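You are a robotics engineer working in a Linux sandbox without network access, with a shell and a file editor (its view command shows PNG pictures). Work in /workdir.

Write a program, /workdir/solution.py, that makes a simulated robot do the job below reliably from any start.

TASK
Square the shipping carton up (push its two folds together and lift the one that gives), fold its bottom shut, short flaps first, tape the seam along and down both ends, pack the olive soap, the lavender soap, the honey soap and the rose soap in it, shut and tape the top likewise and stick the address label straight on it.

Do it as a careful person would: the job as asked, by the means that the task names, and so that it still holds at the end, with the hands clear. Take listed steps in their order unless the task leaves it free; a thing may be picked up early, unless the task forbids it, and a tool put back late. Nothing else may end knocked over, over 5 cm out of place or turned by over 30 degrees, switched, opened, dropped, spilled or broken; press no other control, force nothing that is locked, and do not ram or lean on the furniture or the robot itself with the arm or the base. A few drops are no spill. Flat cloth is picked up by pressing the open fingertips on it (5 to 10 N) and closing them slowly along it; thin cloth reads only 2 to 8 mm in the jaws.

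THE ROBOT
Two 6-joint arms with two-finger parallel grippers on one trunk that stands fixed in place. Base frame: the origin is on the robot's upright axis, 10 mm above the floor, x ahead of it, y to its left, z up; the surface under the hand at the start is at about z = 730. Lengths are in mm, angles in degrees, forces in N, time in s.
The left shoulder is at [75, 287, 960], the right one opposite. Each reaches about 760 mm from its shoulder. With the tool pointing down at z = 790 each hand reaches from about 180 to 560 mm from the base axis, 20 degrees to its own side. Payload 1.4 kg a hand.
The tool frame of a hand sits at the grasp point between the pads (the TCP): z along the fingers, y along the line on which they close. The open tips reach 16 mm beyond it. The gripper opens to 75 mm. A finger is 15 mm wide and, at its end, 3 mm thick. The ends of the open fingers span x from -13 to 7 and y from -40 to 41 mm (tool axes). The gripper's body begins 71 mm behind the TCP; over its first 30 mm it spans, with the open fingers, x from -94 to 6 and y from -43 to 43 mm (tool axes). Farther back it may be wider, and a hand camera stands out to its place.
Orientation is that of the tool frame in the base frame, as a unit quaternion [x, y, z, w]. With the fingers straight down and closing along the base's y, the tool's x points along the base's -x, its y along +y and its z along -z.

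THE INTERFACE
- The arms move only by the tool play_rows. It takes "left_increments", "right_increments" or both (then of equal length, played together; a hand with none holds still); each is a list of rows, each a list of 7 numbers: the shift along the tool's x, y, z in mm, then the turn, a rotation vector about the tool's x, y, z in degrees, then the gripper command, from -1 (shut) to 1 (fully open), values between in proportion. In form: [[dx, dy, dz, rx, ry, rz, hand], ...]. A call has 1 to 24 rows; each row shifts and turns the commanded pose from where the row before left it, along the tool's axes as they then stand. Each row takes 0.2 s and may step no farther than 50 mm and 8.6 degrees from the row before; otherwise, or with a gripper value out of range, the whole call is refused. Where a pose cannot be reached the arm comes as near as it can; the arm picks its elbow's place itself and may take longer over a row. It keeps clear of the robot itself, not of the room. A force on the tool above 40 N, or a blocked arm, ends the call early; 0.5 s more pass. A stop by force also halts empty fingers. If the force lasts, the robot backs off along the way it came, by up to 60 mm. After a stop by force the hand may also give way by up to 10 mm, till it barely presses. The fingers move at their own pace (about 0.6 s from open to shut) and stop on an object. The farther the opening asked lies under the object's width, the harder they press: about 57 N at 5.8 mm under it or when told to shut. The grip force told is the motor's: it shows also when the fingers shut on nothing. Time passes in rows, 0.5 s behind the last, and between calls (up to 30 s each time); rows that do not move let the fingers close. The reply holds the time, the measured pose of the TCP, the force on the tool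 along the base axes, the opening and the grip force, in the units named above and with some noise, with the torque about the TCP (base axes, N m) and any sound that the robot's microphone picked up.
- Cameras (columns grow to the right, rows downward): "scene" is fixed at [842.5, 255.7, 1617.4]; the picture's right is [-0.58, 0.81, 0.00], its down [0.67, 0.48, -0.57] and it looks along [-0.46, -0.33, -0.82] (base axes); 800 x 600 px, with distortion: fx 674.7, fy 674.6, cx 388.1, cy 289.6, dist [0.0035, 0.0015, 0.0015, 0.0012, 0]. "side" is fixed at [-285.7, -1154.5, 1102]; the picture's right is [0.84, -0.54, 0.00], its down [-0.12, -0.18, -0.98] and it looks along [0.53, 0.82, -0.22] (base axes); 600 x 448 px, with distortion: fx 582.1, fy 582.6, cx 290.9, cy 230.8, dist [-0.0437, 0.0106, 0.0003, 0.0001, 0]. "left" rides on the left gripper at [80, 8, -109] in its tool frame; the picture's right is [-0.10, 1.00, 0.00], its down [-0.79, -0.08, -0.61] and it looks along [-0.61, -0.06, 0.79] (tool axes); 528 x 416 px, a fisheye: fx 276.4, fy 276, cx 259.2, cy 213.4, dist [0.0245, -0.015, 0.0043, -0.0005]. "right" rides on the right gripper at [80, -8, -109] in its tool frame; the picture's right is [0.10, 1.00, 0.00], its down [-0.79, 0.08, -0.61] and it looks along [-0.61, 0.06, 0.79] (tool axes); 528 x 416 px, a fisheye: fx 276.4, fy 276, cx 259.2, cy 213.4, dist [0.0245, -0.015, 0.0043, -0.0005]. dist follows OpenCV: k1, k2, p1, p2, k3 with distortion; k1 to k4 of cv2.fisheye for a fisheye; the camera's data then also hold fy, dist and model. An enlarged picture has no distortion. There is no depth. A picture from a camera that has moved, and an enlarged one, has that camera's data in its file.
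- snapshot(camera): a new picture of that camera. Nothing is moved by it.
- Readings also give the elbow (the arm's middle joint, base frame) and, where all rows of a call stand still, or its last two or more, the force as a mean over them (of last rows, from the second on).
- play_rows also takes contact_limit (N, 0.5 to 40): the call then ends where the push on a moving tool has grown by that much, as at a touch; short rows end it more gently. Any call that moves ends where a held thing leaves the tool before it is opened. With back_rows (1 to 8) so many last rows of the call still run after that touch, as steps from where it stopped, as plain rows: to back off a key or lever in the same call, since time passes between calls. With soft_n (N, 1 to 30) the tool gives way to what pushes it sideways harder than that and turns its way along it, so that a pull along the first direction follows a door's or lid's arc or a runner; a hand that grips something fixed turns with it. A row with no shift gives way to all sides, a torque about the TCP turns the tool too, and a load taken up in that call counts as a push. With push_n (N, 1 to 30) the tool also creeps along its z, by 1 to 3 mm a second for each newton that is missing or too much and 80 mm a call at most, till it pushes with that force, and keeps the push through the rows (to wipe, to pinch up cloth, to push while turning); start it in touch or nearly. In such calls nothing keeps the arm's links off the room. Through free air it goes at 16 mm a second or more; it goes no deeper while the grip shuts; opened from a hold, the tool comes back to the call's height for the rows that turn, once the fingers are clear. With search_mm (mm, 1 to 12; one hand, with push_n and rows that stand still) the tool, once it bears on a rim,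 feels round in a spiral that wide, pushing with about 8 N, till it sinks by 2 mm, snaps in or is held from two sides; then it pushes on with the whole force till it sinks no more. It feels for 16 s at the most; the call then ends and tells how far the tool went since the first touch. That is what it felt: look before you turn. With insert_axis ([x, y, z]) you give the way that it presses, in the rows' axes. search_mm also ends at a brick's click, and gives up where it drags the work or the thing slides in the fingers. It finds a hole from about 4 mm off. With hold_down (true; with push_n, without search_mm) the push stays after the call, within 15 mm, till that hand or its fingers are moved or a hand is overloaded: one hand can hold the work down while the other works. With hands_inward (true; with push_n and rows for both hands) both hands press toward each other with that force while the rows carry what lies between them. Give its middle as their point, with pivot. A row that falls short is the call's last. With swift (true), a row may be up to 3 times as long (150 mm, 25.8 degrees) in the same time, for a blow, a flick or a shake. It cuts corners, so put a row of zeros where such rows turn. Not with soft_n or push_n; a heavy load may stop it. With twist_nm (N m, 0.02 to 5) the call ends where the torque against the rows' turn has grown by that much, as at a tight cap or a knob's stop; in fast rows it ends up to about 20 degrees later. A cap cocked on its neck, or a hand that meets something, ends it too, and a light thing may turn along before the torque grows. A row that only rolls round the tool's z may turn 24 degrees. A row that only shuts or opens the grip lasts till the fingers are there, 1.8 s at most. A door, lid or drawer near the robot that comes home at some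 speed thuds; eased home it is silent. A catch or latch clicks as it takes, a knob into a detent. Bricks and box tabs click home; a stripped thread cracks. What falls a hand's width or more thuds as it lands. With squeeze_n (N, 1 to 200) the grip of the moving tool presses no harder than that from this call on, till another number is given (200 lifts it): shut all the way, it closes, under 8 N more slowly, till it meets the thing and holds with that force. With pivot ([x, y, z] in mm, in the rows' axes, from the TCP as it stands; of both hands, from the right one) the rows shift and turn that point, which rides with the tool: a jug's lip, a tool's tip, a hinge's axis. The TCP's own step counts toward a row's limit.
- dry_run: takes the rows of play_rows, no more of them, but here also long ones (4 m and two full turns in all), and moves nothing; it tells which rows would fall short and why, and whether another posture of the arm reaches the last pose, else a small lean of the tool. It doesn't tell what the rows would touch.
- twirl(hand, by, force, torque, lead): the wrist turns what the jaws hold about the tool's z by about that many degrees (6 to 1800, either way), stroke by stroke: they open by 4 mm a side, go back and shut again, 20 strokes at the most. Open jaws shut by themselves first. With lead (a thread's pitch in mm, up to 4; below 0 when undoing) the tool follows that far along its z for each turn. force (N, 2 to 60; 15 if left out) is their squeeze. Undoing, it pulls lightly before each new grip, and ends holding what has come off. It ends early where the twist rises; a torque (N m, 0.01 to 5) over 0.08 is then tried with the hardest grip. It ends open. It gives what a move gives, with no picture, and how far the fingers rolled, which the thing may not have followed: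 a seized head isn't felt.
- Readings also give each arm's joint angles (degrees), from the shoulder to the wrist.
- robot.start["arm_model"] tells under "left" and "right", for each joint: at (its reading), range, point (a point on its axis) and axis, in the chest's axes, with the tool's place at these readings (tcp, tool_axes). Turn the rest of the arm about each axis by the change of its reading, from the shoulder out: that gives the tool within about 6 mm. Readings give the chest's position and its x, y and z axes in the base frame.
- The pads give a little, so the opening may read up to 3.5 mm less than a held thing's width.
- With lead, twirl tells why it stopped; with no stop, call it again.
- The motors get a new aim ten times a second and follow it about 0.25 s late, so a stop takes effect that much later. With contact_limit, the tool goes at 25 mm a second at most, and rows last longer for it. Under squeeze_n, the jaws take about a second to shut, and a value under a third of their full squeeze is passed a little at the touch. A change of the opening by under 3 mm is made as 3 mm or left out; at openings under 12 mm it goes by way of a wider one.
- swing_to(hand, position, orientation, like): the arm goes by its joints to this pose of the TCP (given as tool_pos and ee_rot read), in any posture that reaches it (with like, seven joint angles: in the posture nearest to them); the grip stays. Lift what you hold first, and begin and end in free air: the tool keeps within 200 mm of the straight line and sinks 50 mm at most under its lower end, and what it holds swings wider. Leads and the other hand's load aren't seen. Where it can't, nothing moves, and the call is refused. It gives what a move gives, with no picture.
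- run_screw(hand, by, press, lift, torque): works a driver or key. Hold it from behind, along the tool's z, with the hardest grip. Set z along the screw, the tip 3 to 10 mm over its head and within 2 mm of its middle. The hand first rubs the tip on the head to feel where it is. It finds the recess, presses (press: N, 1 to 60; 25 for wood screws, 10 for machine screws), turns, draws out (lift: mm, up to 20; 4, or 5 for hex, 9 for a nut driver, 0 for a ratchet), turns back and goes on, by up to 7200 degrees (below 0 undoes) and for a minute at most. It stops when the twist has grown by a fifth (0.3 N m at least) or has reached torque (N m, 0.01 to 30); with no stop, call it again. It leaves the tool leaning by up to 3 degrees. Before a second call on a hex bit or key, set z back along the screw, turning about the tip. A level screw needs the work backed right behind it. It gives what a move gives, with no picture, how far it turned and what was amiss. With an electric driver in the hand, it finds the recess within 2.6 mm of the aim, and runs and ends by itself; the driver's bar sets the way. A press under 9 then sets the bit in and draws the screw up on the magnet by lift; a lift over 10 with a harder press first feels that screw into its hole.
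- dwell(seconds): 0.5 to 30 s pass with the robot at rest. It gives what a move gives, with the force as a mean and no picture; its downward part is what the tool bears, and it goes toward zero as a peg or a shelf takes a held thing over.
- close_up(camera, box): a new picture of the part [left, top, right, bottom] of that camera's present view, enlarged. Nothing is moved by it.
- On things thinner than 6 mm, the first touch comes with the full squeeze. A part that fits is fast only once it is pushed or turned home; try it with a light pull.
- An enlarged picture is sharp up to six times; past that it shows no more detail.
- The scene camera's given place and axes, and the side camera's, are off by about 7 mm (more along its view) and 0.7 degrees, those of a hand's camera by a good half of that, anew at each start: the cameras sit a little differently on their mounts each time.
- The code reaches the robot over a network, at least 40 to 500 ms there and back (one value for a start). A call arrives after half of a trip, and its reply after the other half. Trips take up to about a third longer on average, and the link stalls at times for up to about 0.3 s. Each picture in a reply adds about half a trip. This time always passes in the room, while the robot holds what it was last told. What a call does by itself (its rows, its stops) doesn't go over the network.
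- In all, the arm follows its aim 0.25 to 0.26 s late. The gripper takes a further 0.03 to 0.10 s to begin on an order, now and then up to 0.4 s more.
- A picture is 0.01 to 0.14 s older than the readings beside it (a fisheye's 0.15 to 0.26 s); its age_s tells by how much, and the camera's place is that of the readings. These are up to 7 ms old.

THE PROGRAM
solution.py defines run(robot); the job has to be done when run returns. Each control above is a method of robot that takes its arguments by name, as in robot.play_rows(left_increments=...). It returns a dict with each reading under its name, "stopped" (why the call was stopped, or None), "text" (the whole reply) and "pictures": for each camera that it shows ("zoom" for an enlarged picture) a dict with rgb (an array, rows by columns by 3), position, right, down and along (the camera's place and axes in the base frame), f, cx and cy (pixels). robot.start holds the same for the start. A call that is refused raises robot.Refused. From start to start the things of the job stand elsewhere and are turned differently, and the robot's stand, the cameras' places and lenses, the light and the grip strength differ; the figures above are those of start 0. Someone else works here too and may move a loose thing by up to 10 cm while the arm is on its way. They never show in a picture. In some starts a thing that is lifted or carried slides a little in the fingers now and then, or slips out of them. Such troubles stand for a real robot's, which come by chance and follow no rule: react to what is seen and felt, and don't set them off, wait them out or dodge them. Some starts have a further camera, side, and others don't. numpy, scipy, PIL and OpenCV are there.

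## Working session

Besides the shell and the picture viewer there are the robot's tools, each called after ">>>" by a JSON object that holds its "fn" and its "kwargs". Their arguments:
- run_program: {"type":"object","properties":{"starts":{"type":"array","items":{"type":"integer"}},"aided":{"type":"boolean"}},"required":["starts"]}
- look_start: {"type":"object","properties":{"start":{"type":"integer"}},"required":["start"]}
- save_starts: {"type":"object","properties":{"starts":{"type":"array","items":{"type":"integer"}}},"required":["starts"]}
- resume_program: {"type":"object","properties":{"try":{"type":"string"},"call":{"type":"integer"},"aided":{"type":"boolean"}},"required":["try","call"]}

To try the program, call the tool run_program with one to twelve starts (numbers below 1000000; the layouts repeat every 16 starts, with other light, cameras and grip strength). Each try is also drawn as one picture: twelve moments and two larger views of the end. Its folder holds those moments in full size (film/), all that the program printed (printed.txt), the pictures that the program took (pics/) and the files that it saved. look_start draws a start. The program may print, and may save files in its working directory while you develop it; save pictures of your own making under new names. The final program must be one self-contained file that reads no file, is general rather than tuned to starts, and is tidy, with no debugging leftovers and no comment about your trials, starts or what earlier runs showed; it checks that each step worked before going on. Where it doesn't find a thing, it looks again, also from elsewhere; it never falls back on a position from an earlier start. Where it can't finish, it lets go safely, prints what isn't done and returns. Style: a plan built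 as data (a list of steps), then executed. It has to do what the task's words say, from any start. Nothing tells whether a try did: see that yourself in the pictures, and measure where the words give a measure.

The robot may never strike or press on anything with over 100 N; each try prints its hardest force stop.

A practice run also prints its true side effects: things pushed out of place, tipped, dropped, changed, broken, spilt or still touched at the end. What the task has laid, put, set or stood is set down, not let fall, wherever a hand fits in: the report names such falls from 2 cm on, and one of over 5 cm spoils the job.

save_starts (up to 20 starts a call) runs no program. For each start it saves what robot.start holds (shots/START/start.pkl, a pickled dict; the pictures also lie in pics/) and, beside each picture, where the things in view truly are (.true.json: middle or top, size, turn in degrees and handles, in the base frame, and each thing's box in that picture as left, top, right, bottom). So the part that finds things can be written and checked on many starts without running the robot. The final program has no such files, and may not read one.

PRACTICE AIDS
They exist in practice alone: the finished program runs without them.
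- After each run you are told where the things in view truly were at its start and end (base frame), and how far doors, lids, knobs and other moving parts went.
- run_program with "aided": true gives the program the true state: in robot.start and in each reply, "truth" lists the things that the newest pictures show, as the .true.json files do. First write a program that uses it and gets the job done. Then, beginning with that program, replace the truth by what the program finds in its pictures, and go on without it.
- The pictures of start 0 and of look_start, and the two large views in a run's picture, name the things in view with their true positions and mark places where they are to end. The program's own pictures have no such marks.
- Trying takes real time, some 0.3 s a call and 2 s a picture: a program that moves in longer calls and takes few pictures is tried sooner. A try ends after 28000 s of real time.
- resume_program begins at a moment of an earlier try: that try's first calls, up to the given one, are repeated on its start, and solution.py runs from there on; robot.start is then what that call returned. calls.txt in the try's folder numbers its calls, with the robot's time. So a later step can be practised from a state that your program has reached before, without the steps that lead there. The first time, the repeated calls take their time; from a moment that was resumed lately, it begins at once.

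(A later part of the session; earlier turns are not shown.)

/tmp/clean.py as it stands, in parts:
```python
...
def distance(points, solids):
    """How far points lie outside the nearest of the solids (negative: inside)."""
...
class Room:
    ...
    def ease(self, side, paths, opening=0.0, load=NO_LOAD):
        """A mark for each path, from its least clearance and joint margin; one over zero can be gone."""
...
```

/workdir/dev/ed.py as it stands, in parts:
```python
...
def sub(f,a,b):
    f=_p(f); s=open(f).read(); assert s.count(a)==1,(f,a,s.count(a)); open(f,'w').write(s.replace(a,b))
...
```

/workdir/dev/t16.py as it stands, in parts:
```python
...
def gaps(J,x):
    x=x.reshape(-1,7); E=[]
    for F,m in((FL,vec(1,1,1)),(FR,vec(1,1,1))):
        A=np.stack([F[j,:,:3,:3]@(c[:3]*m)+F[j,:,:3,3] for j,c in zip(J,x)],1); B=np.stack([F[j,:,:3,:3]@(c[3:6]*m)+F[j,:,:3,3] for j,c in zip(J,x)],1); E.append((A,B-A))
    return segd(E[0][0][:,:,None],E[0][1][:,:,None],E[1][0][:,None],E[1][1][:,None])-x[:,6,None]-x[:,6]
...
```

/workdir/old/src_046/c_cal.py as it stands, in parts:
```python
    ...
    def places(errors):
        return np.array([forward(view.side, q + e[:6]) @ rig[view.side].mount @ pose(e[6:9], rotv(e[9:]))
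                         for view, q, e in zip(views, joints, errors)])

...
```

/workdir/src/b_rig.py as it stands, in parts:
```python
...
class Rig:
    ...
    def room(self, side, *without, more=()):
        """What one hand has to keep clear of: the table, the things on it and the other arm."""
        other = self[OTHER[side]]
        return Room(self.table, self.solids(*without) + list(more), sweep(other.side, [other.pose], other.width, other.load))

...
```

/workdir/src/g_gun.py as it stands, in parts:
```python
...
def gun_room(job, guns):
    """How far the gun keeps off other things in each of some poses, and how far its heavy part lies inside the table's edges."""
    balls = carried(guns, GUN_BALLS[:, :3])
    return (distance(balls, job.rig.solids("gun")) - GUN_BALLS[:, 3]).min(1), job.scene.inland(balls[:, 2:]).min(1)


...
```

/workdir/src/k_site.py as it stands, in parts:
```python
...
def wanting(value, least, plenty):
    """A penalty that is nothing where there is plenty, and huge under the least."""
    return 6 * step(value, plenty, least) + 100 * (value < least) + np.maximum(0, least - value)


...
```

```bash
cd /workdir; awk 'length>135{print FILENAME": "FNR": "$0}' src/*.py; ls src; wc -l src/*.py; cat dev/exp.py; cat dev/mk.sh; cat dev/strip.py
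```

```text
src/f_flaps.py: 93:         dislike = np.linalg.norm(turns, axis=1) / 5 + wanting(rise.min(1), 0.1, 0.25) - np.minimum(distance(points[:, 8:], solids).min(1), 25)
src/g_gun.py: 163:                 choices += [(dislikes[j] - liked[k] + max(0, first[k] - last[j]), side, k, places[j]) for j in np.flatnonzero(last > 3)]
src/g_gun.py: 168:             if all(gaps.min() > min(gaps[0] - 4, gaps[-1] - 4, 8) for gaps in gun_room(job, guns)) and room.ease(side, [path], 75)[0] > 1:
src/g_gun.py: 169:                 log('  slide', side[0], I(apply(place, GUN_MIDDLE)), I(logr(place[:3, :3])), 'at', I(SLIDING_GRASPS[k][:3, 3]), 'tilt', round(math.degrees(math.acos(-low[k, 2, 2]))))
src/j_label.py: 113:     log('  label', side, I(apply(inv(job.scene["label"]) @ peel[1], (0, 0, 100)) - apply(inv(job.scene["label"]), peel[1][:3, 3])), rel(job.box, spot), possible(pin_way, rig, side, lay[3], spot))
src/k_site.py: 42:     log('  site', what.split()[0], I(poses[best[1]][:2, 3]), round(heading(poses[best[1]][:3, 0])), 'd', round(dislike[best[1]] % 1000), *[best[0]] * (best[0] < 5))
a_kin.py
ab_room.py
b_rig.py
c_cal.py
d_see.py
dd_things.py
de_carton.py
e_job.py
eb_square.py
f_flaps.py
g_gun.py
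g_tape.py
h_turn.py
i_soap.py
j_label.py
k_site.py
z_plan.py
   222 src/a_kin.py
   211 src/ab_room.py
   257 src/b_rig.py
   210 src/c_cal.py
   257 src/d_see.py
   130 src/dd_things.py
   106 src/de_carton.py
   183 src/e_job.py
   223 src/eb_square.py
   217 src/f_flaps.py
   257 src/g_gun.py
   131 src/g_tape.py
   128 src/h_turn.py
   191 src/i_soap.py
   178 src/j_label.py
   205 src/k_site.py
    85 src/z_plan.py
  3191 total
def run(robot): dev_run(robot,tries=8)
#!/bin/bash
cd /workdir; cat $(LC_ALL=C ls src/*.py) dev/base.py dev/stand.py "$@" > solution.py; python3 -m py_compile solution.py; cat $(LC_ALL=C ls src/*.py) > dev/lib.py
"""builds the clean program from src/ -> argv[1] (default /tmp/clean.py); reports leftovers and unused names"""
import ast,glob,re,sys,collections
s=''.join(open(f).read() for f in sorted(glob.glob('/workdir/src/*.py')))
DEVS=re.compile(r'^(DEV\w*|show|log|log_\w+|record)$')
def dev(n):
    if isinstance(n,ast.Expr) and isinstance(n.value,ast.Call) and isinstance(n.value.func,ast.Name): return bool(DEVS.match(n.value.func.id))
    return isinstance(n,ast.If) and not n.orelse and all(map(dev,n.body))
L=s.split('\n'); drop=set(); tree=ast.parse(s)
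for n in ast.walk(tree):
    if isinstance(n,ast.stmt) and dev(n): drop|=set(range(n.lineno-1,n.end_lineno))
def keepers(n):
    for c in ast.iter_child_nodes(n):
        if isinstance(c,ast.stmt):
            if dev(c): continue
            assert c.lineno-1 not in drop,('shared line',L[c.lineno-1])
        keepers(c)
keepers(tree)
s='\n'.join(l for k,l in enumerate(L) if k not in drop)
open(sys.argv[1] if sys.argv[1:] else '/tmp/clean.py','w').write(s); tree=ast.parse(s)
import builtins
loads=collections.Counter(n.id for n in ast.walk(tree) if isinstance(n,ast.Name) and isinstance(n.ctx,ast.Load))
attrs=collections.Counter(n.attr for n in ast.walk(tree) if isinstance(n,ast.Attribute) and isinstance(n.ctx,ast.Load))
defs={n.id for n in ast.walk(tree) if isinstance(n,ast.Name) and isinstance(n.ctx,ast.Store)}|{n.name for n in ast.walk(tree) if isinstance(n,(ast.FunctionDef,ast.ClassDef,ast.ExceptHandler))}|{n.arg for n in ast.walk(tree) if isinstance(n,ast.arg)}|{(a.asname or a.name) for n in ast.walk(tree) if isinstance(n,(ast.Import,ast.ImportFrom)) for a in n.names}
print('undefined',[n for n in loads if n not in defs and not hasattr(builtins,n)])
print('unused',sorted(n for n in defs if n and not loads[n] and not attrs[n] and not n.startswith('_') and n!='run'),'attrs',sorted({n.attr for n in ast.walk(tree) if isinstance(n,ast.Attribute) and isinstance(n.ctx,ast.Store) and not attrs[n.attr]}))
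for f in ast.walk(tree):
    if isinstance(f,ast.FunctionDef):
        ld={n.id for n in ast.walk(f) if isinstance(n,ast.Name) and isinstance(n.ctx,ast.Load)}|{n.target.id for n in ast.walk(f) if isinstance(n,ast.AugAssign) and isinstance(n.target,ast.Name)}
        u={n.id for n in ast.walk(f) if isinstance(n,ast.Name) and isinstance(n.ctx,ast.Store)}|{a.arg for a in f.args.args}
        if u-ld-{'_','self'}: print(' local',f.name,u-ld-{'_','self'})
print(len(s.split('\n')),'lines; long',[k+1 for k,l in enumerate(s.split('\n')) if len(l)>135])
```

```bash
cd /workdir; sed -n 88,97p src/f_flaps.py; echo ...; sed -n 155,172p src/g_gun.py
```

```text
        last, rig = self.path[-1], self.rig
        turns = np.array(list(product(range(-30, 31, 10), repeat=3)))
        poses = np.array([touching(apply(last, TIP), rotv(by) @ last[:3, :3]) for by in turns])
        points = carried(poses, np.vstack([FINGERS[8:], PALM])[:, :3])
        rise = (points[..., 2] - apply(last, TIP)[2]) / np.linalg.norm(points - apply(last, TIP), axis=-1)
        dislike = np.linalg.norm(turns, axis=1) / 5 + wanting(rise.min(1), 0.1, 0.25) - np.minimum(distance(points[:, 8:], solids).min(1), 25)
        aside = rig.room(self.side, "carton").choose(self.side, poses[:, None], "a flap", dislike=dislike)
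        log('   aside', I(logr(aside[0][:3, :3] @ last[:3, :3].T)), round(distance(apply(aside[0], FINGERS[16:, :3]), solids).min()))
        rig.move({self.side: aside}, push={self.side: (self.forces[-1], TIP)})

...
        places, dislikes = places[dislikes < 100], dislikes[dislikes < 100]
        tipping = np.abs(places[:, 2, :3] - start[2, :3]).max(1) > 0.05  # only the handle gives hold enough for that
        foremost = np.where(tipping, 50, np.where((skids(start, places) > 12) & (abs(start[2, 2]) > 0.5), 200, 300))
        for side in SIDES:
            first = room.ease(side, downs, 75) - 99 * (np.abs(low[:, 2, 1]) > 0.1)
            liked = first - SLIDING_DISLIKES - 8 * low[:, 2, 2]
            for k in np.flatnonzero(first > 3)[::1 + (first > 3).sum() // 60]:
                last = room.ease(side, (places @ SLIDING_GRASPS[k])[:, None], 75) - 99 * (SLIDING_GRASPS[k, 0, 3] > foremost)
                choices += [(dislikes[j] - liked[k] + max(0, first[k] - last[j]), side, k, places[j]) for j in np.flatnonzero(last > 3)]
        for _, side, k, place in sorted(choices, key=lambda choice: choice[0])[:400]:
            middles = [blend(start @ pose(GUN_MIDDLE), place @ pose(GUN_MIDDLE), s) for s in np.linspace(0, 1, 7)]
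            guns = np.array([gun_on_table(rig, T[:3, 3], T[:3, :3]) for T in middles])
            path = np.array([downs[k, 0], *guns @ SLIDING_GRASPS[k], place @ SLIDING_GRASPS[k] @ shift(0, 0, -80)])
            if all(gaps.min() > min(gaps[0] - 4, gaps[-1] - 4, 8) for gaps in gun_room(job, guns)) and room.ease(side, [path], 75)[0] > 1:
                log('  slide', side[0], I(apply(place, GUN_MIDDLE)), I(logr(place[:3, :3])), 'at', I(SLIDING_GRASPS[k][:3, 3]), 'tilt', round(math.degrees(math.acos(-low[k, 2, 2]))))
                return side, path, place
    return None
```

```bash
cd /workdir; python3 - <<'E'
import sys; sys.path.insert(0,'dev'); from ed import *
sub('src/f_flaps.py',"""        dislike = np.linalg.norm(turns, axis=1) / 5 + wanting(rise.min(1), 0.1, 0.25) - np.minimum(distance(points[:, 8:], solids).min(1), 25)
""","""        gaps = distance(points[:, 8:], solids).min(1)
        dislike = np.linalg.norm(turns, axis=1) / 5 + wanting(rise.min(1), 0.1, 0.25) - np.minimum(gaps, 25)
""")
sub('src/g_gun.py',"""                choices += [(dislikes[j] - liked[k] + max(0, first[k] - last[j]), side, k, places[j]) for j in np.flatnonzero(last > 3)]
""","""                costs = dislikes - liked[k] + np.maximum(0, first[k] - last)
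                choices += [(costs[j], side, k, places[j]) for j in np.flatnonzero(last > 3)]
""")
sub('src/g_gun.py',"""            if all(gaps.min() > min(gaps[0] - 4, gaps[-1] - 4, 8) for gaps in gun_room(job, guns)) and room.ease(side, [path], 75)[0] > 1:
""","""            clear = all(gaps.min() > min(gaps[0] - 4, gaps[-1] - 4, 8) for gaps in gun_room(job, guns))
            if clear and room.ease(side, [path], 75)[0] > 1:
""")
E
cat dev/ed.py | head -20; dev/mk.sh dev/exp.py; python3 dev/strip.py; cat dev/fakes.sh; time SHOW=FAIL dev/fakes.sh "128 129 130 131 132 133 134 135 136 137 141 142"
```

```text
import os
def _p(f): return '/workdir/'+f if os.path.exists('/workdir/'+f) else f'/workdir/src/{f}.py'
def sub(f,a,b):
    f=_p(f); s=open(f).read(); assert s.count(a)==1,(f,a,s.count(a)); open(f,'w').write(s.replace(a,b))
def fn(f,name,new):
    """replace a top-level def/class or a method (name like 'Job.see') by new text"""
    import ast
    f=_p(f); s=open(f).read(); L=s.split('\n'); body=ast.parse(s).body
    for part in name.split('.'): node=[n for n in body if getattr(n,'name',0)==part][0]; body=node.body
    a=min([node.lineno]+[d.lineno for d in node.decorator_list])-1; b=node.end_lineno
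    if not new:
        while a and not L[a-1]: a-=1
    L[a:b]=new.strip('\n').split('\n') if new else []; open(f,'w').write('\n'.join(L))
undefined []
unused [] attrs []
 local table_look {'bright'}
3150 lines; long []
#!/bin/bash
cd /workdir; L=${1:-$(ls dev/scenes | sed 's/.pkl//' | sort -n)}; echo $L | tr ' ' '\n' | xargs -P2 -I{} sh -c "python3 dev/fake.py {} $2 2>&1 | tail -5"
L128 robot 980s cpu 46s 
L129 robot 1022s cpu 59s 
L130 robot 953s cpu 41s 
L131 robot 1026s cpu 45s 
L132 robot 917s cpu 46s 
L133 robot 1152s cpu 60s 
L134 robot 994s cpu 56s 
L135 robot 952s cpu 58s 
L136 robot 1019s cpu 108s 
L137 robot 945s cpu 77s 
L141 robot 1008s cpu 53s 
L142 robot 993s cpu 54s 
real	6m5.994s
user	11m56.774s
sys	0m2.365s
```

```bash
cd /workdir; grep -n "bright" src/*.py; grep -n "def table_look" -A14 src/*.py
```

```text
src/d_see.py:27:    """Redness, yellowness and brightness of each pixel, all against the bare table's."""
src/d_see.py:44:def card_look(red, yellow, bright):
src/d_see.py:45:    shade = np.clip(bright, -0.6, 0)
src/d_see.py:49:def soap_look(red, yellow, bright):
src/d_see.py:50:    shade = np.minimum(bright, 0)
src/d_see.py:52:                                  step(red - yellow, 0.17, 0.27), step(bright, 0.3, 0.6)]) - 1
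src/d_see.py:59:def paper_look(red, yellow, bright):
src/d_see.py:60:    return (2 * step(bright, 0.1, 0.5) - 1) * step(np.maximum(red, yellow), 0.14, 0.07)
src/d_see.py:63:def red_look(red, yellow, bright):
src/d_see.py:65:    return own - (1 - own) * step(yellow, 0.25, 0.1) * step(bright, 0.65, 0.35)
src/d_see.py:68:def roll_look(red, yellow, bright):
src/d_see.py:69:    return 2 * np.maximum(step(red + yellow, 0.1, 0.45), step(bright, 0.2, 0.6)) - 1
src/d_see.py:72:def orange_look(red, yellow, bright):
src/d_see.py:74:    return warm * step(red - yellow, 0.28, 0.08) - (1 - warm) * step(bright, 0.65, 0.35)
src/d_see.py:77:def table_look(red, yellow, bright):
src/d_see.py:77:def table_look(red, yellow, bright):
src/d_see.py-78-    return 2 * step(red + yellow, 0.08, -0.06) - 1
src/d_see.py-79-
src/d_see.py-80-
src/d_see.py-81-def note_robot(view, mount):
src/d_see.py-82-    """Mark the pixels that the robot itself does not fill."""
src/d_see.py-83-    size = view.rgb.shape[1::-1]
src/d_see.py-84-    eye, tool = view.place[:3, 3], view.place @ inv(mount)
src/d_see.py-85-    view.sparse_rays = view.rays(grid(np.arange(1.5, size[0], 4), np.arange(1.5, size[1], 4), 0)[..., :2].swapaxes(0, 1))
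src/d_see.py-86-    joints, width, load = view.arms[OTHER[view.side]]
src/d_see.py-87-    centres, radii = bulk(OTHER[view.side], joints + ZERO_ERRORS[OTHER[view.side]], width, load)
src/d_see.py-88-    clear = ~hidden(eye, eye + 2000 * view.sparse_rays.reshape(-1, 3), centres, radii + 12)
src/d_see.py-89-    clear = clear.reshape(view.sparse_rays.shape[:2]) & np.isinf(entry(eye, view.sparse_rays, [BEAM]))
src/d_see.py-90-    clear &= np.isinf(entry(eye, view.sparse_rays, [block(tool, (-100, -92, -220), (14, 92, -61))]))
src/d_see.py-91-    clear &= view.sparse_rays @ view.place[:3, 2] > cs(60)
```

```bash
cd /workdir; python3 dev/strip.py /workdir/solution.py; python3 -m py_compile solution.py; cp -r src old/src_094; cp solution.py old/clean_094.py; tail -85 solution.py
```

```text
undefined []
unused [] attrs []
 local table_look {'bright'}
3150 lines; long []
    job.note_tube(scene["carton"], 2)


# ---------------------------------------------------------------- the plan

def shutting(end):
    return [(f"fold the first short {end} flap", fold_short, 0), (f"fold the second short {end} flap", fold_short, 2),
            (f"fold the long {end} flaps", fold_long), (f"tape the {end}", tape), ("lay the tape gun aside", secure_gun)]


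PLAN = [
    ("find the things", look_round),
    ("choose where to work", choose_sites),
    ("move the soaps out of the way", make_room),
    ("look at the flat carton", Job.see_carton),
    ("slide the flat carton within reach", drag_flat),
    ("square the carton up", square_up),
    ("stand the carton bottom up", stand_up),
    ("bring the carton before the hands", tow_box, "work"),
    *shutting("bottom"),
    ("roll the carton onto its side", roll_box),
    ("stand the carton on its bottom", right_box),
    ("bring the carton near the soaps", tow_box, "pack"),
    *[(f"pack soap {count} of 4", pack, count) for count in (1, 2, 3, 4)],
    ("bring the carton back before the hands", tow_box, "work"),
    *shutting("top"),
    ("stick the label on", stick_label),
    ("smooth the label down", smooth_label),
    ("put the tape gun back", return_gun),
]
TRIES = 8


def withdraw(job, side):
    """Stop pressing or pinching, and draw a hand back from whatever it is near."""
    rig, hand = job.rig, job.rig[side]
    if hand.holds in ("gun", *SOAPS) and hand.width < 15:
        lost = hand.pose @ hand.held
        job.scene.note(hand.holds, pose((*lost[:2, 3], rig.table), rotv(Z * heading(lost[:3, 0]))))
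        job.gun_amiss |= hand.holds == "gun"
        hand.release()
    rig.ease_off(side)
    if not hand.holds and hand.opening < hand.width - 1:
        rig.grip({side: min(hand.width + 25, 75)})
    if Room(rig.table, rig.solids()).clearance(side, inverse(side, hand.pose)[0], hand.width, hand.load) < 20:
        rig.move({side: [shift(0, 0, up) @ hand.goal @ shift(0, 0, -30) for up in (10, 70)]}, speed=60)


def put_down(job, side):
    if job.rig[side].holds == "gun":
        put_gun_down(job)
    elif job.rig[side].holds in SOAPS:
        put_soap_back(job, side)


def let_go(job):
    """Leave everything standing by itself, with both hands up and away."""
    sides = sorted(SIDES, key=lambda side: bool(job.rig[side].holds))
    for do, side in [(withdraw, side) for side in sides] + [(do, side) for side in sides for do in (put_down, Job.free)]:
        with suppress(Trouble, job.rig.robot.Refused):
            do(job, side)


def carry_out(job, what, do, *arguments):
    """Try a step until it has worked, looking afresh after each mishap; tells whether it has."""
    for job.attempt in range(TRIES):
        try:
            if job.attempt and job.lying is not None:
                job.see_carton(worked=[0, 1, 2, 3] * (job.rim != RIM_SIDE))
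            do(job, *arguments)
            return True
        except Exception as mishap:
            print(f"Could not {what}: {mishap}")
            let_go(job)
    return False


def run(robot):
    job = Job(robot)
    for k, planned in enumerate(PLAN):
        if not carry_out(job, *planned):
            print("Not done:", "; ".join(what for what, *_ in PLAN[k:]))
            return
    let_go(job)
    print("The carton is packed, taped and labelled.")
```

>>> {"fn": "run_program", "kwargs": {"starts": [160,161,162,163,164,165,166,167,168,173,174,175]}}

```text
start 160: the program ran to its end; ended at 1219 s after 669 calls; force stops 0; side effects: none; picture: runs/094_start160/film.png
truly, at the start (base frame, mm): shipping carton middle [339.0, -184.0, 751.0], turned -44.0 degrees; olive soap middle [295.0, 46.0, 765.0], turned -157.0 degrees; shipping carton inside top [312.0, -213.0, 827.0], turned -44.0 degrees; lavender soap middle [471.0, 208.0, 765.0], turned -164.0 degrees; honey soap middle [444.0, 40.0, 765.0], turned -55.0 degrees; rose soap middle [320.0, 248.0, 765.0], turned 90.0 degrees; address label middle [560.0, 27.0, 824.0], turned -119.0 degrees; shipping carton left wall middle [314.0, -160.0, 757.0], turned to 2.0 degrees (shut 90.0, open 0.0); shipping carton left top flap middle [369.0, -102.0, 757.0], turned to 0.0 degrees (shut 90.0, open 0.0); shipping carton left bottom flap middle [258.0, -217.0, 757.0], turned to 0.0 degrees (shut 90.0, open 0.0); shipping carton front top flap middle [397.0, -124.0, 751.0], turned to 0.0 degrees (shut 90.0, open 0.0); shipping carton front bottom flap middle [281.0, -245.0, 751.0], turned to 0.0 degrees (shut 90.0, open 0.0); label feeder middle [593.0, 9.0, 786.0], turned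 -119.0 degrees; shipping carton back wall middle [447.0, -289.0, 760.0], turned to 178.0 degrees (shut 90.0, open 0.0); shipping carton back top flap middle [505.0, -228.0, 760.0], turned to 0.0 degrees (shut 90.0, open 0.0); shipping carton back bottom flap middle [389.0, -349.0, 760.0], turned to 0.0 degrees (shut 90.0, open 0.0)
truly, at the end (base frame, mm): shipping carton middle [498.0, -140.0, 796.0], turned -54.0 degrees; olive soap middle [486.0, -223.0, 773.0], turned -53.0 degrees; shipping carton inside top [436.0, -185.0, 757.0], turned -54.0 degrees; lavender soap middle [412.0, -140.0, 772.0], turned -51.0 degrees; honey soap middle [477.0, -229.0, 805.0], turned -52.0 degrees; rose soap middle [409.0, -142.0, 805.0], turned -51.0 degrees; address label middle [394.0, -187.0, 844.0], turned -144.0 degrees; shipping carton back top flap middle [408.0, -213.0, 842.0], turned to 90.2 degrees (shut 90.0, open 0.0); shipping carton back wall middle [377.0, -235.0, 796.0], turned to 92.6 degrees (shut 90.0, open 0.0); shipping carton right top flap middle [480.0, -248.0, 838.0], turned to 89.9 degrees (shut 90.0, open 0.0); shipping carton left top flap middle [396.0, -127.0, 838.0], turned to 89.9 degrees (shut 90.0, open 0.0); shipping carton front top flap middle [467.0, -162.0, 842.0], turned to 90.2 degrees (shut 90.0, open 0.0); shipping carton right wall middle [503.0, -278.0, 796.0], turned to 87.4 degrees (shut 90.0, open 0.0); shipping carton back bottom flap middle [408.0, -213.0, 751.0], turned to 90.0 degrees (shut 90.0, open 0.0); shipping carton left wall middle [372.0, -97.0, 796.0], turned to 87.4 degrees (shut 90.0, open 0.0); shipping carton right bottom flap middle [480.0, -248.0, 754.0], turned to 89.7 degrees (shut 90.0, open 0.0)
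truly, parts that move: shipping carton left wall turns from 90 (shut) to 0 (open) degrees: 2 at the start, 2 to 135 on the way, 87.4 at the end; shipping carton left top flap turns from 90 (shut) to 0 (open) degrees: 0 at the start, 0 to 101 on the way, 89.9 at the end; shipping carton left bottom flap turns from 90 (shut) to 0 (open) degrees: 0 at the start, 0 to 118.3 on the way, 89.7 at the end; shipping carton front top flap turns from 90 (shut) to 0 (open) degrees: 0 at the start, -1.6 to 90.3 on the way, 90.2 at the end; shipping carton front bottom flap turns from 90 (shut) to 0 (open) degrees: 0 at the start, -1.8 to 90.3 on the way, 90 at the end; shipping carton back wall turns from 90 (shut) to 0 (open) degrees: 178 at the start, 45 to 178 on the way, 92.6 at the end; shipping carton back top flap turns from 90 (shut) to 0 (open) degrees: 0 at the start, -2 to 90.3 on the way, 90.2 at the end; shipping carton back bottom flap turns from 90 (shut) to 0 (open) degrees: 0 at the start, -4.9 to 90.3 on the way, 90 at the end
Could not pack soap 1 of 4: stopped in row 8 (left hand): the held thing left the tool; the commanded pose is now the measured one
Could not pack soap 2 of 4: stopped in row 3 (left hand): the held thing left the tool; the commanded pose is now the measured one
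Could not pack soap 2 of 4: the lavender soap is not in the fingers
The carton is packed, taped and labelled.

start 161: the program ran to its end; ended at 1260 s after 684 calls; force stops 0; side effects: none; picture: runs/094_start161/film.png
truly, at the start (base frame, mm): shipping carton middle [369.0, -261.0, 736.0], turned -77.0 degrees; olive soap middle [380.0, -52.0, 750.0], turned -85.0 degrees; shipping carton inside top [331.0, -270.0, 812.0], turned -77.0 degrees; lavender soap middle [382.0, 39.0, 750.0], turned -7.0 degrees; honey soap middle [490.0, -16.0, 750.0], turned -8.0 degrees; rose soap middle [453.0, 138.0, 750.0], turned -119.0 degrees; address label middle [627.0, -72.0, 809.0], turned -121.0 degrees; shipping carton left bottom flap middle [283.0, -245.0, 742.0], turned to 0.0 degrees (shut 90.0, open 0.0); shipping carton left wall middle [361.0, -227.0, 742.0], turned to 2.0 degrees (shut 90.0, open 0.0); shipping carton front bottom flap middle [288.0, -280.0, 736.0], turned to 0.0 degrees (shut 90.0, open 0.0); shipping carton left top flap middle [439.0, -208.0, 742.0], turned to 0.0 degrees (shut 90.0, open 0.0); shipping carton front top flap middle [451.0, -242.0, 736.0], turned to 0.0 degrees (shut 90.0, open 0.0); shipping carton back bottom flap middle [322.0, -426.0, 745.0], turned to 0.0 degrees (shut 90.0, open 0.0); shipping carton back wall middle [404.0, -407.0, 745.0], turned to 178.0 degrees (shut 90.0, open 0.0); shipping carton right bottom flap middle [334.0, -460.0, 738.0], turned to -0.0 degrees (shut 90.0, open 0.0); shipping carton back top flap middle [485.0, -387.0, 745.0], turned to 0.0 degrees (shut 90.0, open 0.0)
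truly, at the end (base frame, mm): shipping carton middle [484.0, -177.0, 781.0], turned -55.0 degrees; olive soap middle [465.0, -255.0, 757.0], turned 125.0 degrees; shipping carton inside top [421.0, -221.0, 742.0], turned -55.0 degrees; lavender soap middle [400.0, -177.0, 757.0], turned 125.0 degrees; honey soap middle [461.0, -266.0, 790.0], turned -55.0 degrees; rose soap middle [399.0, -174.0, 790.0], turned -53.0 degrees; address label middle [376.0, -222.0, 829.0], turned -145.0 degrees; shipping carton back top flap middle [393.0, -249.0, 827.0], turned to 90.3 degrees (shut 90.0, open 0.0); shipping carton back wall middle [362.0, -270.0, 781.0], turned to 92.6 degrees (shut 90.0, open 0.0); shipping carton left top flap middle [382.0, -162.0, 823.0], turned to 89.9 degrees (shut 90.0, open 0.0); shipping carton right top flap middle [464.0, -285.0, 823.0], turned to 89.9 degrees (shut 90.0, open 0.0); shipping carton front top flap middle [453.0, -199.0, 827.0], turned to 90.3 degrees (shut 90.0, open 0.0); shipping carton left wall middle [359.0, -132.0, 781.0], turned to 87.4 degrees (shut 90.0, open 0.0); shipping carton right wall middle [487.0, -315.0, 781.0], turned to 87.4 degrees (shut 90.0, open 0.0); shipping carton back bottom flap middle [393.0, -249.0, 736.0], turned to 90.0 degrees (shut 90.0, open 0.0); shipping carton left bottom flap middle [382.0, -162.0, 739.0], turned to 89.7 degrees (shut 90.0, open 0.0)
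truly, parts that move: shipping carton left bottom flap turns from 90 (shut) to 0 (open) degrees: 0 at the start, 0 to 113.8 on the way, 89.7 at the end; shipping carton left wall turns from 90 (shut) to 0 (open) degrees: 2 at the start, 2 to 133.9 on the way, 87.4 at the end; shipping carton front bottom flap turns from 90 (shut) to 0 (open) degrees: 0 at the start, -1.9 to 90.3 on the way, 90 at the end; shipping carton left top flap turns from 90 (shut) to 0 (open) degrees: 0 at the start, 0 to 101.1 on the way, 89.9 at the end; shipping carton front top flap turns from 90 (shut) to 0 (open) degrees: 0 at the start, -2.2 to 90.3 on the way, 90.3 at the end; shipping carton back bottom flap turns from 90 (shut) to 0 (open) degrees: 0 at the start, -5.4 to 90.3 on the way, 90 at the end; shipping carton back wall turns from 90 (shut) to 0 (open) degrees: 178 at the start, 46.1 to 178 on the way, 92.6 at the end; shipping carton right bottom flap turns from 90 (shut) to 0 (open) degrees: -0 at the start, -0 to 127.3 on the way, 89.7 at the end
Could not fold the first short bottom flap: a short flap has not taken its fold
The carton is packed, taped and labelled.

start 162: the program ran to its end; ended at 1050 s after 590 calls; force stops 0; side effects: none; picture: runs/094_start162/film.png
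truly, at the start (base frame, mm): olive soap middle [378.0, 62.0, 762.0], turned 11.0 degrees; shipping carton inside top [456.0, -119.0, 824.0], turned -82.0 degrees; lavender soap middle [336.0, 229.0, 762.0], turned -124.0 degrees; honey soap middle [502.0, 80.0, 762.0], turned 4.0 degrees; rose soap middle [489.0, 169.0, 762.0], turned 10.0 degrees; address label middle [604.0, 130.0, 821.0], turned -82.0 degrees; shipping carton left bottom flap middle [411.0, -90.0, 754.0], turned to 0.0 degrees (shut 90.0, open 0.0); shipping carton front bottom flap middle [412.0, -125.0, 748.0], turned to 0.0 degrees (shut 90.0, open 0.0); shipping carton left wall middle [490.0, -78.0, 754.0], turned to 2.0 degrees (shut 90.0, open 0.0); shipping carton back bottom flap middle [434.0, -274.0, 757.0], turned to 0.0 degrees (shut 90.0, open 0.0); shipping carton left top flap middle [569.0, -67.0, 754.0], turned to 0.0 degrees (shut 90.0, open 0.0); shipping carton right bottom flap middle [443.0, -308.0, 750.0], turned to -0.0 degrees (shut 90.0, open 0.0); shipping carton back wall middle [517.0, -261.0, 757.0], turned to 178.0 degrees (shut 90.0, open 0.0); shipping carton front top flap middle [578.0, -101.0, 748.0], turned to 0.0 degrees (shut 90.0, open 0.0); shipping carton right wall middle [522.0, -296.0, 750.0], turned to 2.0 degrees (shut 90.0, open 0.0); shipping carton back top flap middle [600.0, -249.0, 757.0], turned to 0.0 degrees (shut 90.0, open 0.0)
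truly, at the end (base frame, mm): shipping carton middle [534.0, -102.0, 793.0], turned -51.0 degrees; olive soap middle [522.0, -182.0, 769.0], turned 131.0 degrees; shipping carton inside top [474.0, -150.0, 754.0], turned -51.0 degrees; lavender soap middle [446.0, -106.0, 769.0], turned -52.0 degrees; honey soap middle [520.0, -187.0, 802.0], turned 134.0 degrees; rose soap middle [456.0, -98.0, 802.0], turned 134.0 degrees; address label middle [425.0, -156.0, 841.0], turned -141.0 degrees; shipping carton back top flap middle [446.0, -177.0, 839.0], turned to 90.2 degrees (shut 90.0, open 0.0); shipping carton back wall middle [416.0, -201.0, 793.0], turned to 91.3 degrees (shut 90.0, open 0.0); shipping carton right top flap middle [520.0, -210.0, 835.0], turned to 89.9 degrees (shut 90.0, open 0.0); shipping carton left top flap middle [429.0, -94.0, 835.0], turned to 89.9 degrees (shut 90.0, open 0.0); shipping carton front top flap middle [504.0, -126.0, 839.0], turned to 90.2 degrees (shut 90.0, open 0.0); shipping carton back bottom flap middle [446.0, -177.0, 748.0], turned to 90.0 degrees (shut 90.0, open 0.0); shipping carton right wall middle [545.0, -239.0, 793.0], turned to 88.7 degrees (shut 90.0, open 0.0); shipping carton left wall middle [405.0, -65.0, 793.0], turned to 88.7 degrees (shut 90.0, open 0.0); shipping carton right bottom flap middle [520.0, -210.0, 751.0], turned to 89.7 degrees (shut 90.0, open 0.0)
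truly, parts that move: shipping carton left bottom flap turns from 90 (shut) to 0 (open) degrees: 0 at the start, 0 to 127.2 on the way, 89.7 at the end; shipping carton front bottom flap turns from 90 (shut) to 0 (open) degrees: 0 at the start, -1.9 to 90.3 on the way, 90 at the end; shipping carton left wall turns from 90 (shut) to 0 (open) degrees: 2 at the start, 2 to 135 on the way, 88.7 at the end; shipping carton back bottom flap turns from 90 (shut) to 0 (open) degrees: 0 at the start, -4.1 to 90.3 on the way, 90 at the end; shipping carton left top flap turns from 90 (shut) to 0 (open) degrees: 0 at the start, 0 to 101 on the way, 89.9 at the end; shipping carton right bottom flap turns from 90 (shut) to 0 (open) degrees: -0 at the start, -0 to 130 on the way, 89.7 at the end; shipping carton back wall turns from 90 (shut) to 0 (open) degrees: 178 at the start, 45 to 178 on the way, 91.3 at the end; shipping carton front top flap turns from 90 (shut) to 0 (open) degrees: 0 at the start, -0.8 to 90.3 on the way, 90.2 at the end
The carton is packed, taped and labelled.

start 163: the program ran to its end; ended at 1093 s after 614 calls; force stops 0; side effects: none; picture: runs/094_start163/film.png
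truly, at the start (base frame, mm): olive soap middle [543.0, 121.0, 757.0], turned 179.0 degrees; shipping carton inside top [476.0, -257.0, 819.0], turned -105.0 degrees; lavender soap middle [307.0, -134.0, 757.0], turned -113.0 degrees; honey soap middle [420.0, -49.0, 757.0], turned 175.0 degrees; rose soap middle [399.0, 103.0, 757.0], turned 24.0 degrees; address label middle [560.0, -14.0, 816.0], turned -110.0 degrees; shipping carton front bottom flap middle [434.0, -245.0, 743.0], turned to 0.0 degrees (shut 90.0, open 0.0); shipping carton left bottom flap middle [446.0, -213.0, 749.0], turned to 0.0 degrees (shut 90.0, open 0.0); shipping carton back bottom flap middle [395.0, -390.0, 752.0], turned to 0.0 degrees (shut 90.0, open 0.0); shipping carton right bottom flap middle [389.0, -425.0, 745.0], turned to -0.0 degrees (shut 90.0, open 0.0); shipping carton left wall middle [524.0, -233.0, 749.0], turned to 2.0 degrees (shut 90.0, open 0.0); shipping carton back wall middle [476.0, -412.0, 752.0], turned to 178.0 degrees (shut 90.0, open 0.0); shipping carton right wall middle [466.0, -446.0, 745.0], turned to 2.0 degrees (shut 90.0, open 0.0); label feeder middle [595.0, -27.0, 778.0], turned -110.0 degrees; shipping carton left top flap middle [601.0, -254.0, 749.0], turned to 0.0 degrees (shut 90.0, open 0.0); shipping carton front top flap middle [595.0, -289.0, 743.0], turned to 0.0 degrees (shut 90.0, open 0.0)
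truly, at the end (base frame, mm): shipping carton middle [487.0, -158.0, 788.0], turned -54.0 degrees; olive soap middle [471.0, -237.0, 764.0], turned 125.0 degrees; shipping carton inside top [425.0, -204.0, 749.0], turned -54.0 degrees; lavender soap middle [411.0, -155.0, 764.0], turned 128.0 degrees; honey soap middle [477.0, -245.0, 798.0], turned 125.0 degrees; rose soap middle [409.0, -153.0, 797.0], turned -53.0 degrees; address label middle [380.0, -208.0, 836.0], turned -143.0 degrees; shipping carton back top flap middle [398.0, -232.0, 834.0], turned to 90.2 degrees (shut 90.0, open 0.0); shipping carton back wall middle [367.0, -255.0, 788.0], turned to 92.6 degrees (shut 90.0, open 0.0); shipping carton right top flap middle [470.0, -267.0, 830.0], turned to 89.9 degrees (shut 90.0, open 0.0); shipping carton left top flap middle [384.0, -147.0, 830.0], turned to 89.9 degrees (shut 90.0, open 0.0); shipping carton front top flap middle [456.0, -181.0, 834.0], turned to 90.3 degrees (shut 90.0, open 0.0); shipping carton left wall middle [360.0, -117.0, 788.0], turned to 87.4 degrees (shut 90.0, open 0.0); shipping carton right wall middle [494.0, -297.0, 788.0], turned to 87.4 degrees (shut 90.0, open 0.0); shipping carton back bottom flap middle [398.0, -232.0, 743.0], turned to 90.0 degrees (shut 90.0, open 0.0); shipping carton right bottom flap middle [470.0, -267.0, 746.0], turned to 89.7 degrees (shut 90.0, open 0.0)
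truly, parts that move: shipping carton front bottom flap turns from 90 (shut) to 0 (open) degrees: 0 at the start, -2 to 90.3 on the way, 90 at the end; shipping carton left bottom flap turns from 90 (shut) to 0 (open) degrees: 0 at the start, 0 to 119.3 on the way, 89.7 at the end; shipping carton back bottom flap turns from 90 (shut) to 0 (open) degrees: 0 at the start, -4.7 to 90.3 on the way, 90 at the end; shipping carton right bottom flap turns from 90 (shut) to 0 (open) degrees: -0 at the start, -0 to 126.9 on the way, 89.7 at the end; shipping carton left wall turns from 90 (shut) to 0 (open) degrees: 2 at the start, 2 to 135 on the way, 87.4 at the end; shipping carton back wall turns from 90 (shut) to 0 (open) degrees: 178 at the start, 45 to 178 on the way, 92.6 at the end; shipping carton right wall turns from 90 (shut) to 0 (open) degrees: 2 at the start, 2 to 135 on the way, 87.4 at the end; shipping carton left top flap turns from 90 (shut) to 0 (open) degrees: 0 at the start, 0 to 101.1 on the way, 89.9 at the end
The carton is packed, taped and labelled.

start 164: the program ran to its end; ended at 1822 s after 855 calls; force stops 0; side effects: none; picture: runs/094_start164/film.png
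truly, at the start (base frame, mm): shipping carton middle [359.0, -79.0, 748.0], turned -89.0 degrees; olive soap middle [266.0, 109.0, 763.0], turned 4.0 degrees; shipping carton inside top [320.0, -80.0, 825.0], turned -89.0 degrees; lavender soap middle [244.0, 250.0, 763.0], turned -32.0 degrees; honey soap middle [393.0, 88.0, 763.0], turned 168.0 degrees; rose soap middle [474.0, 269.0, 763.0], turned 86.0 degrees; address label middle [498.0, 149.0, 821.0], turned -89.0 degrees; shipping carton left bottom flap middle [279.0, -45.0, 755.0], turned to 0.0 degrees (shut 90.0, open 0.0); shipping carton front bottom flap middle [276.0, -80.0, 748.0], turned to 0.0 degrees (shut 90.0, open 0.0); shipping carton left wall middle [359.0, -44.0, 755.0], turned to 2.0 degrees (shut 90.0, open 0.0); label feeder middle [536.0, 150.0, 784.0], turned -89.0 degrees; shipping carton back bottom flap middle [279.0, -230.0, 757.0], turned to 0.0 degrees (shut 90.0, open 0.0); shipping carton left top flap middle [439.0, -42.0, 755.0], turned to 0.0 degrees (shut 90.0, open 0.0); shipping carton front top flap middle [443.0, -77.0, 748.0], turned to 0.0 degrees (shut 90.0, open 0.0); shipping carton back wall middle [362.0, -229.0, 757.0], turned to 178.0 degrees (shut 90.0, open 0.0); shipping carton right bottom flap middle [283.0, -265.0, 751.0], turned to -0.0 degrees (shut 90.0, open 0.0)
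truly, at the end (base frame, mm): olive soap middle [266.0, 109.0, 763.0], turned 4.0 degrees; shipping carton inside top [328.0, -101.0, 825.0], turned -91.0 degrees; lavender soap middle [244.0, 250.0, 763.0], turned -32.0 degrees; honey soap middle [366.0, 321.0, 763.0], turned 133.0 degrees; rose soap middle [474.0, 269.0, 763.0], turned 86.0 degrees; address label middle [498.0, 149.0, 821.0], turned -89.0 degrees; shipping carton back bottom flap middle [282.0, -251.0, 757.0], turned to 0.0 degrees (shut 90.0, open 0.0); shipping carton right bottom flap middle [285.0, -286.0, 751.0], turned to -0.0 degrees (shut 90.0, open 0.0); shipping carton back wall middle [366.0, -252.0, 757.0], turned to 178.0 degrees (shut 90.0, open 0.0); shipping carton right wall middle [365.0, -287.0, 751.0], turned to 2.0 degrees (shut 90.0, open 0.0); shipping carton back top flap middle [450.0, -253.0, 757.0], turned to 0.0 degrees (shut 90.0, open 0.0); shipping carton right top flap middle [445.0, -288.0, 751.0], turned to -0.0 degrees (shut 90.0, open 0.0); red tape gun middle [421.0, -469.0, 775.0], turned 11.0 degrees; shipping carton front bottom flap middle [284.0, -101.0, 748.0], turned to 0.0 degrees (shut 90.0, open 0.0); shipping carton left bottom flap middle [288.0, -66.0, 755.0], turned to 0.0 degrees (shut 90.0, open 0.0); shipping carton left wall middle [368.0, -67.0, 755.0], turned to 2.0 degrees (shut 90.0, open 0.0)
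truly, parts that move: shipping carton left bottom flap turns from 90 (shut) to 0 (open) degrees: 0 at the start, 0 to 0 on the way, 0 at the end; shipping carton front bottom flap turns from 90 (shut) to 0 (open) degrees: 0 at the start, 0 to 0 on the way, 0 at the end; shipping carton left wall turns from 90 (shut) to 0 (open) degrees: 2 at the start, 2 to 2 on the way, 2 at the end; shipping carton back bottom flap turns from 90 (shut) to 0 (open) degrees: 0 at the start, 0 to 0 on the way, 0 at the end; shipping carton left top flap turns from 90 (shut) to 0 (open) degrees: 0 at the start, 0 to 0 on the way, 0 at the end; shipping carton front top flap turns from 90 (shut) to 0 (open) degrees: 0 at the start, 0 to 0 on the way, 0 at the end; shipping carton back wall turns from 90 (shut) to 0 (open) degrees: 178 at the start, 178 to 178 on the way, 178 at the end; shipping carton right bottom flap turns from 90 (shut) to 0 (open) degrees: -0 at the start, -0 to -0 on the way, -0 at the end
Could not slide the flat carton within reach: the flat carton does not follow the fingers
Could not slide the flat carton within reach: the flat carton does not follow the fingers
Could not slide the flat carton within reach: the flat carton does not follow the fingers
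Could not slide the flat carton within reach: the flat carton does not follow the fingers
Could not square the carton up: the carton does not stay square
Could not square the carton up: the carton does not stay square
Could not square the carton up: the carton does not stay square
Could not square the carton up: the carton does not stay square
Could not square the carton up: the carton does not stay square
Could not square the carton up: the carton does not stay square
Could not square the carton up: the carton does not stay square
Could not square the carton up: the carton does not stay square
Not done: square the carton up; stand the carton bottom up; bring the carton before the hands; fold the first short bottom flap; fold the second short bottom flap; fold the long bottom flaps; tape the bottom; lay the tape gun aside; roll the carton onto its side; stand the carton on its bottom; bring the carton near the soaps; pack soap 1 of 4; pack soap 2 of 4; pack soap 3 of 4; pack soap 4 of 4; bring the carton back before the hands; fold the first short top flap; fold the second short top flap; fold the long top flaps; tape the top; lay the tape gun aside; stick the label on; smooth the label down; put the tape gun back

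start 165: the program ran to its end; ended at 1394 s after 778 calls; force stops 0; side effects: none; picture: runs/094_start165/film.png
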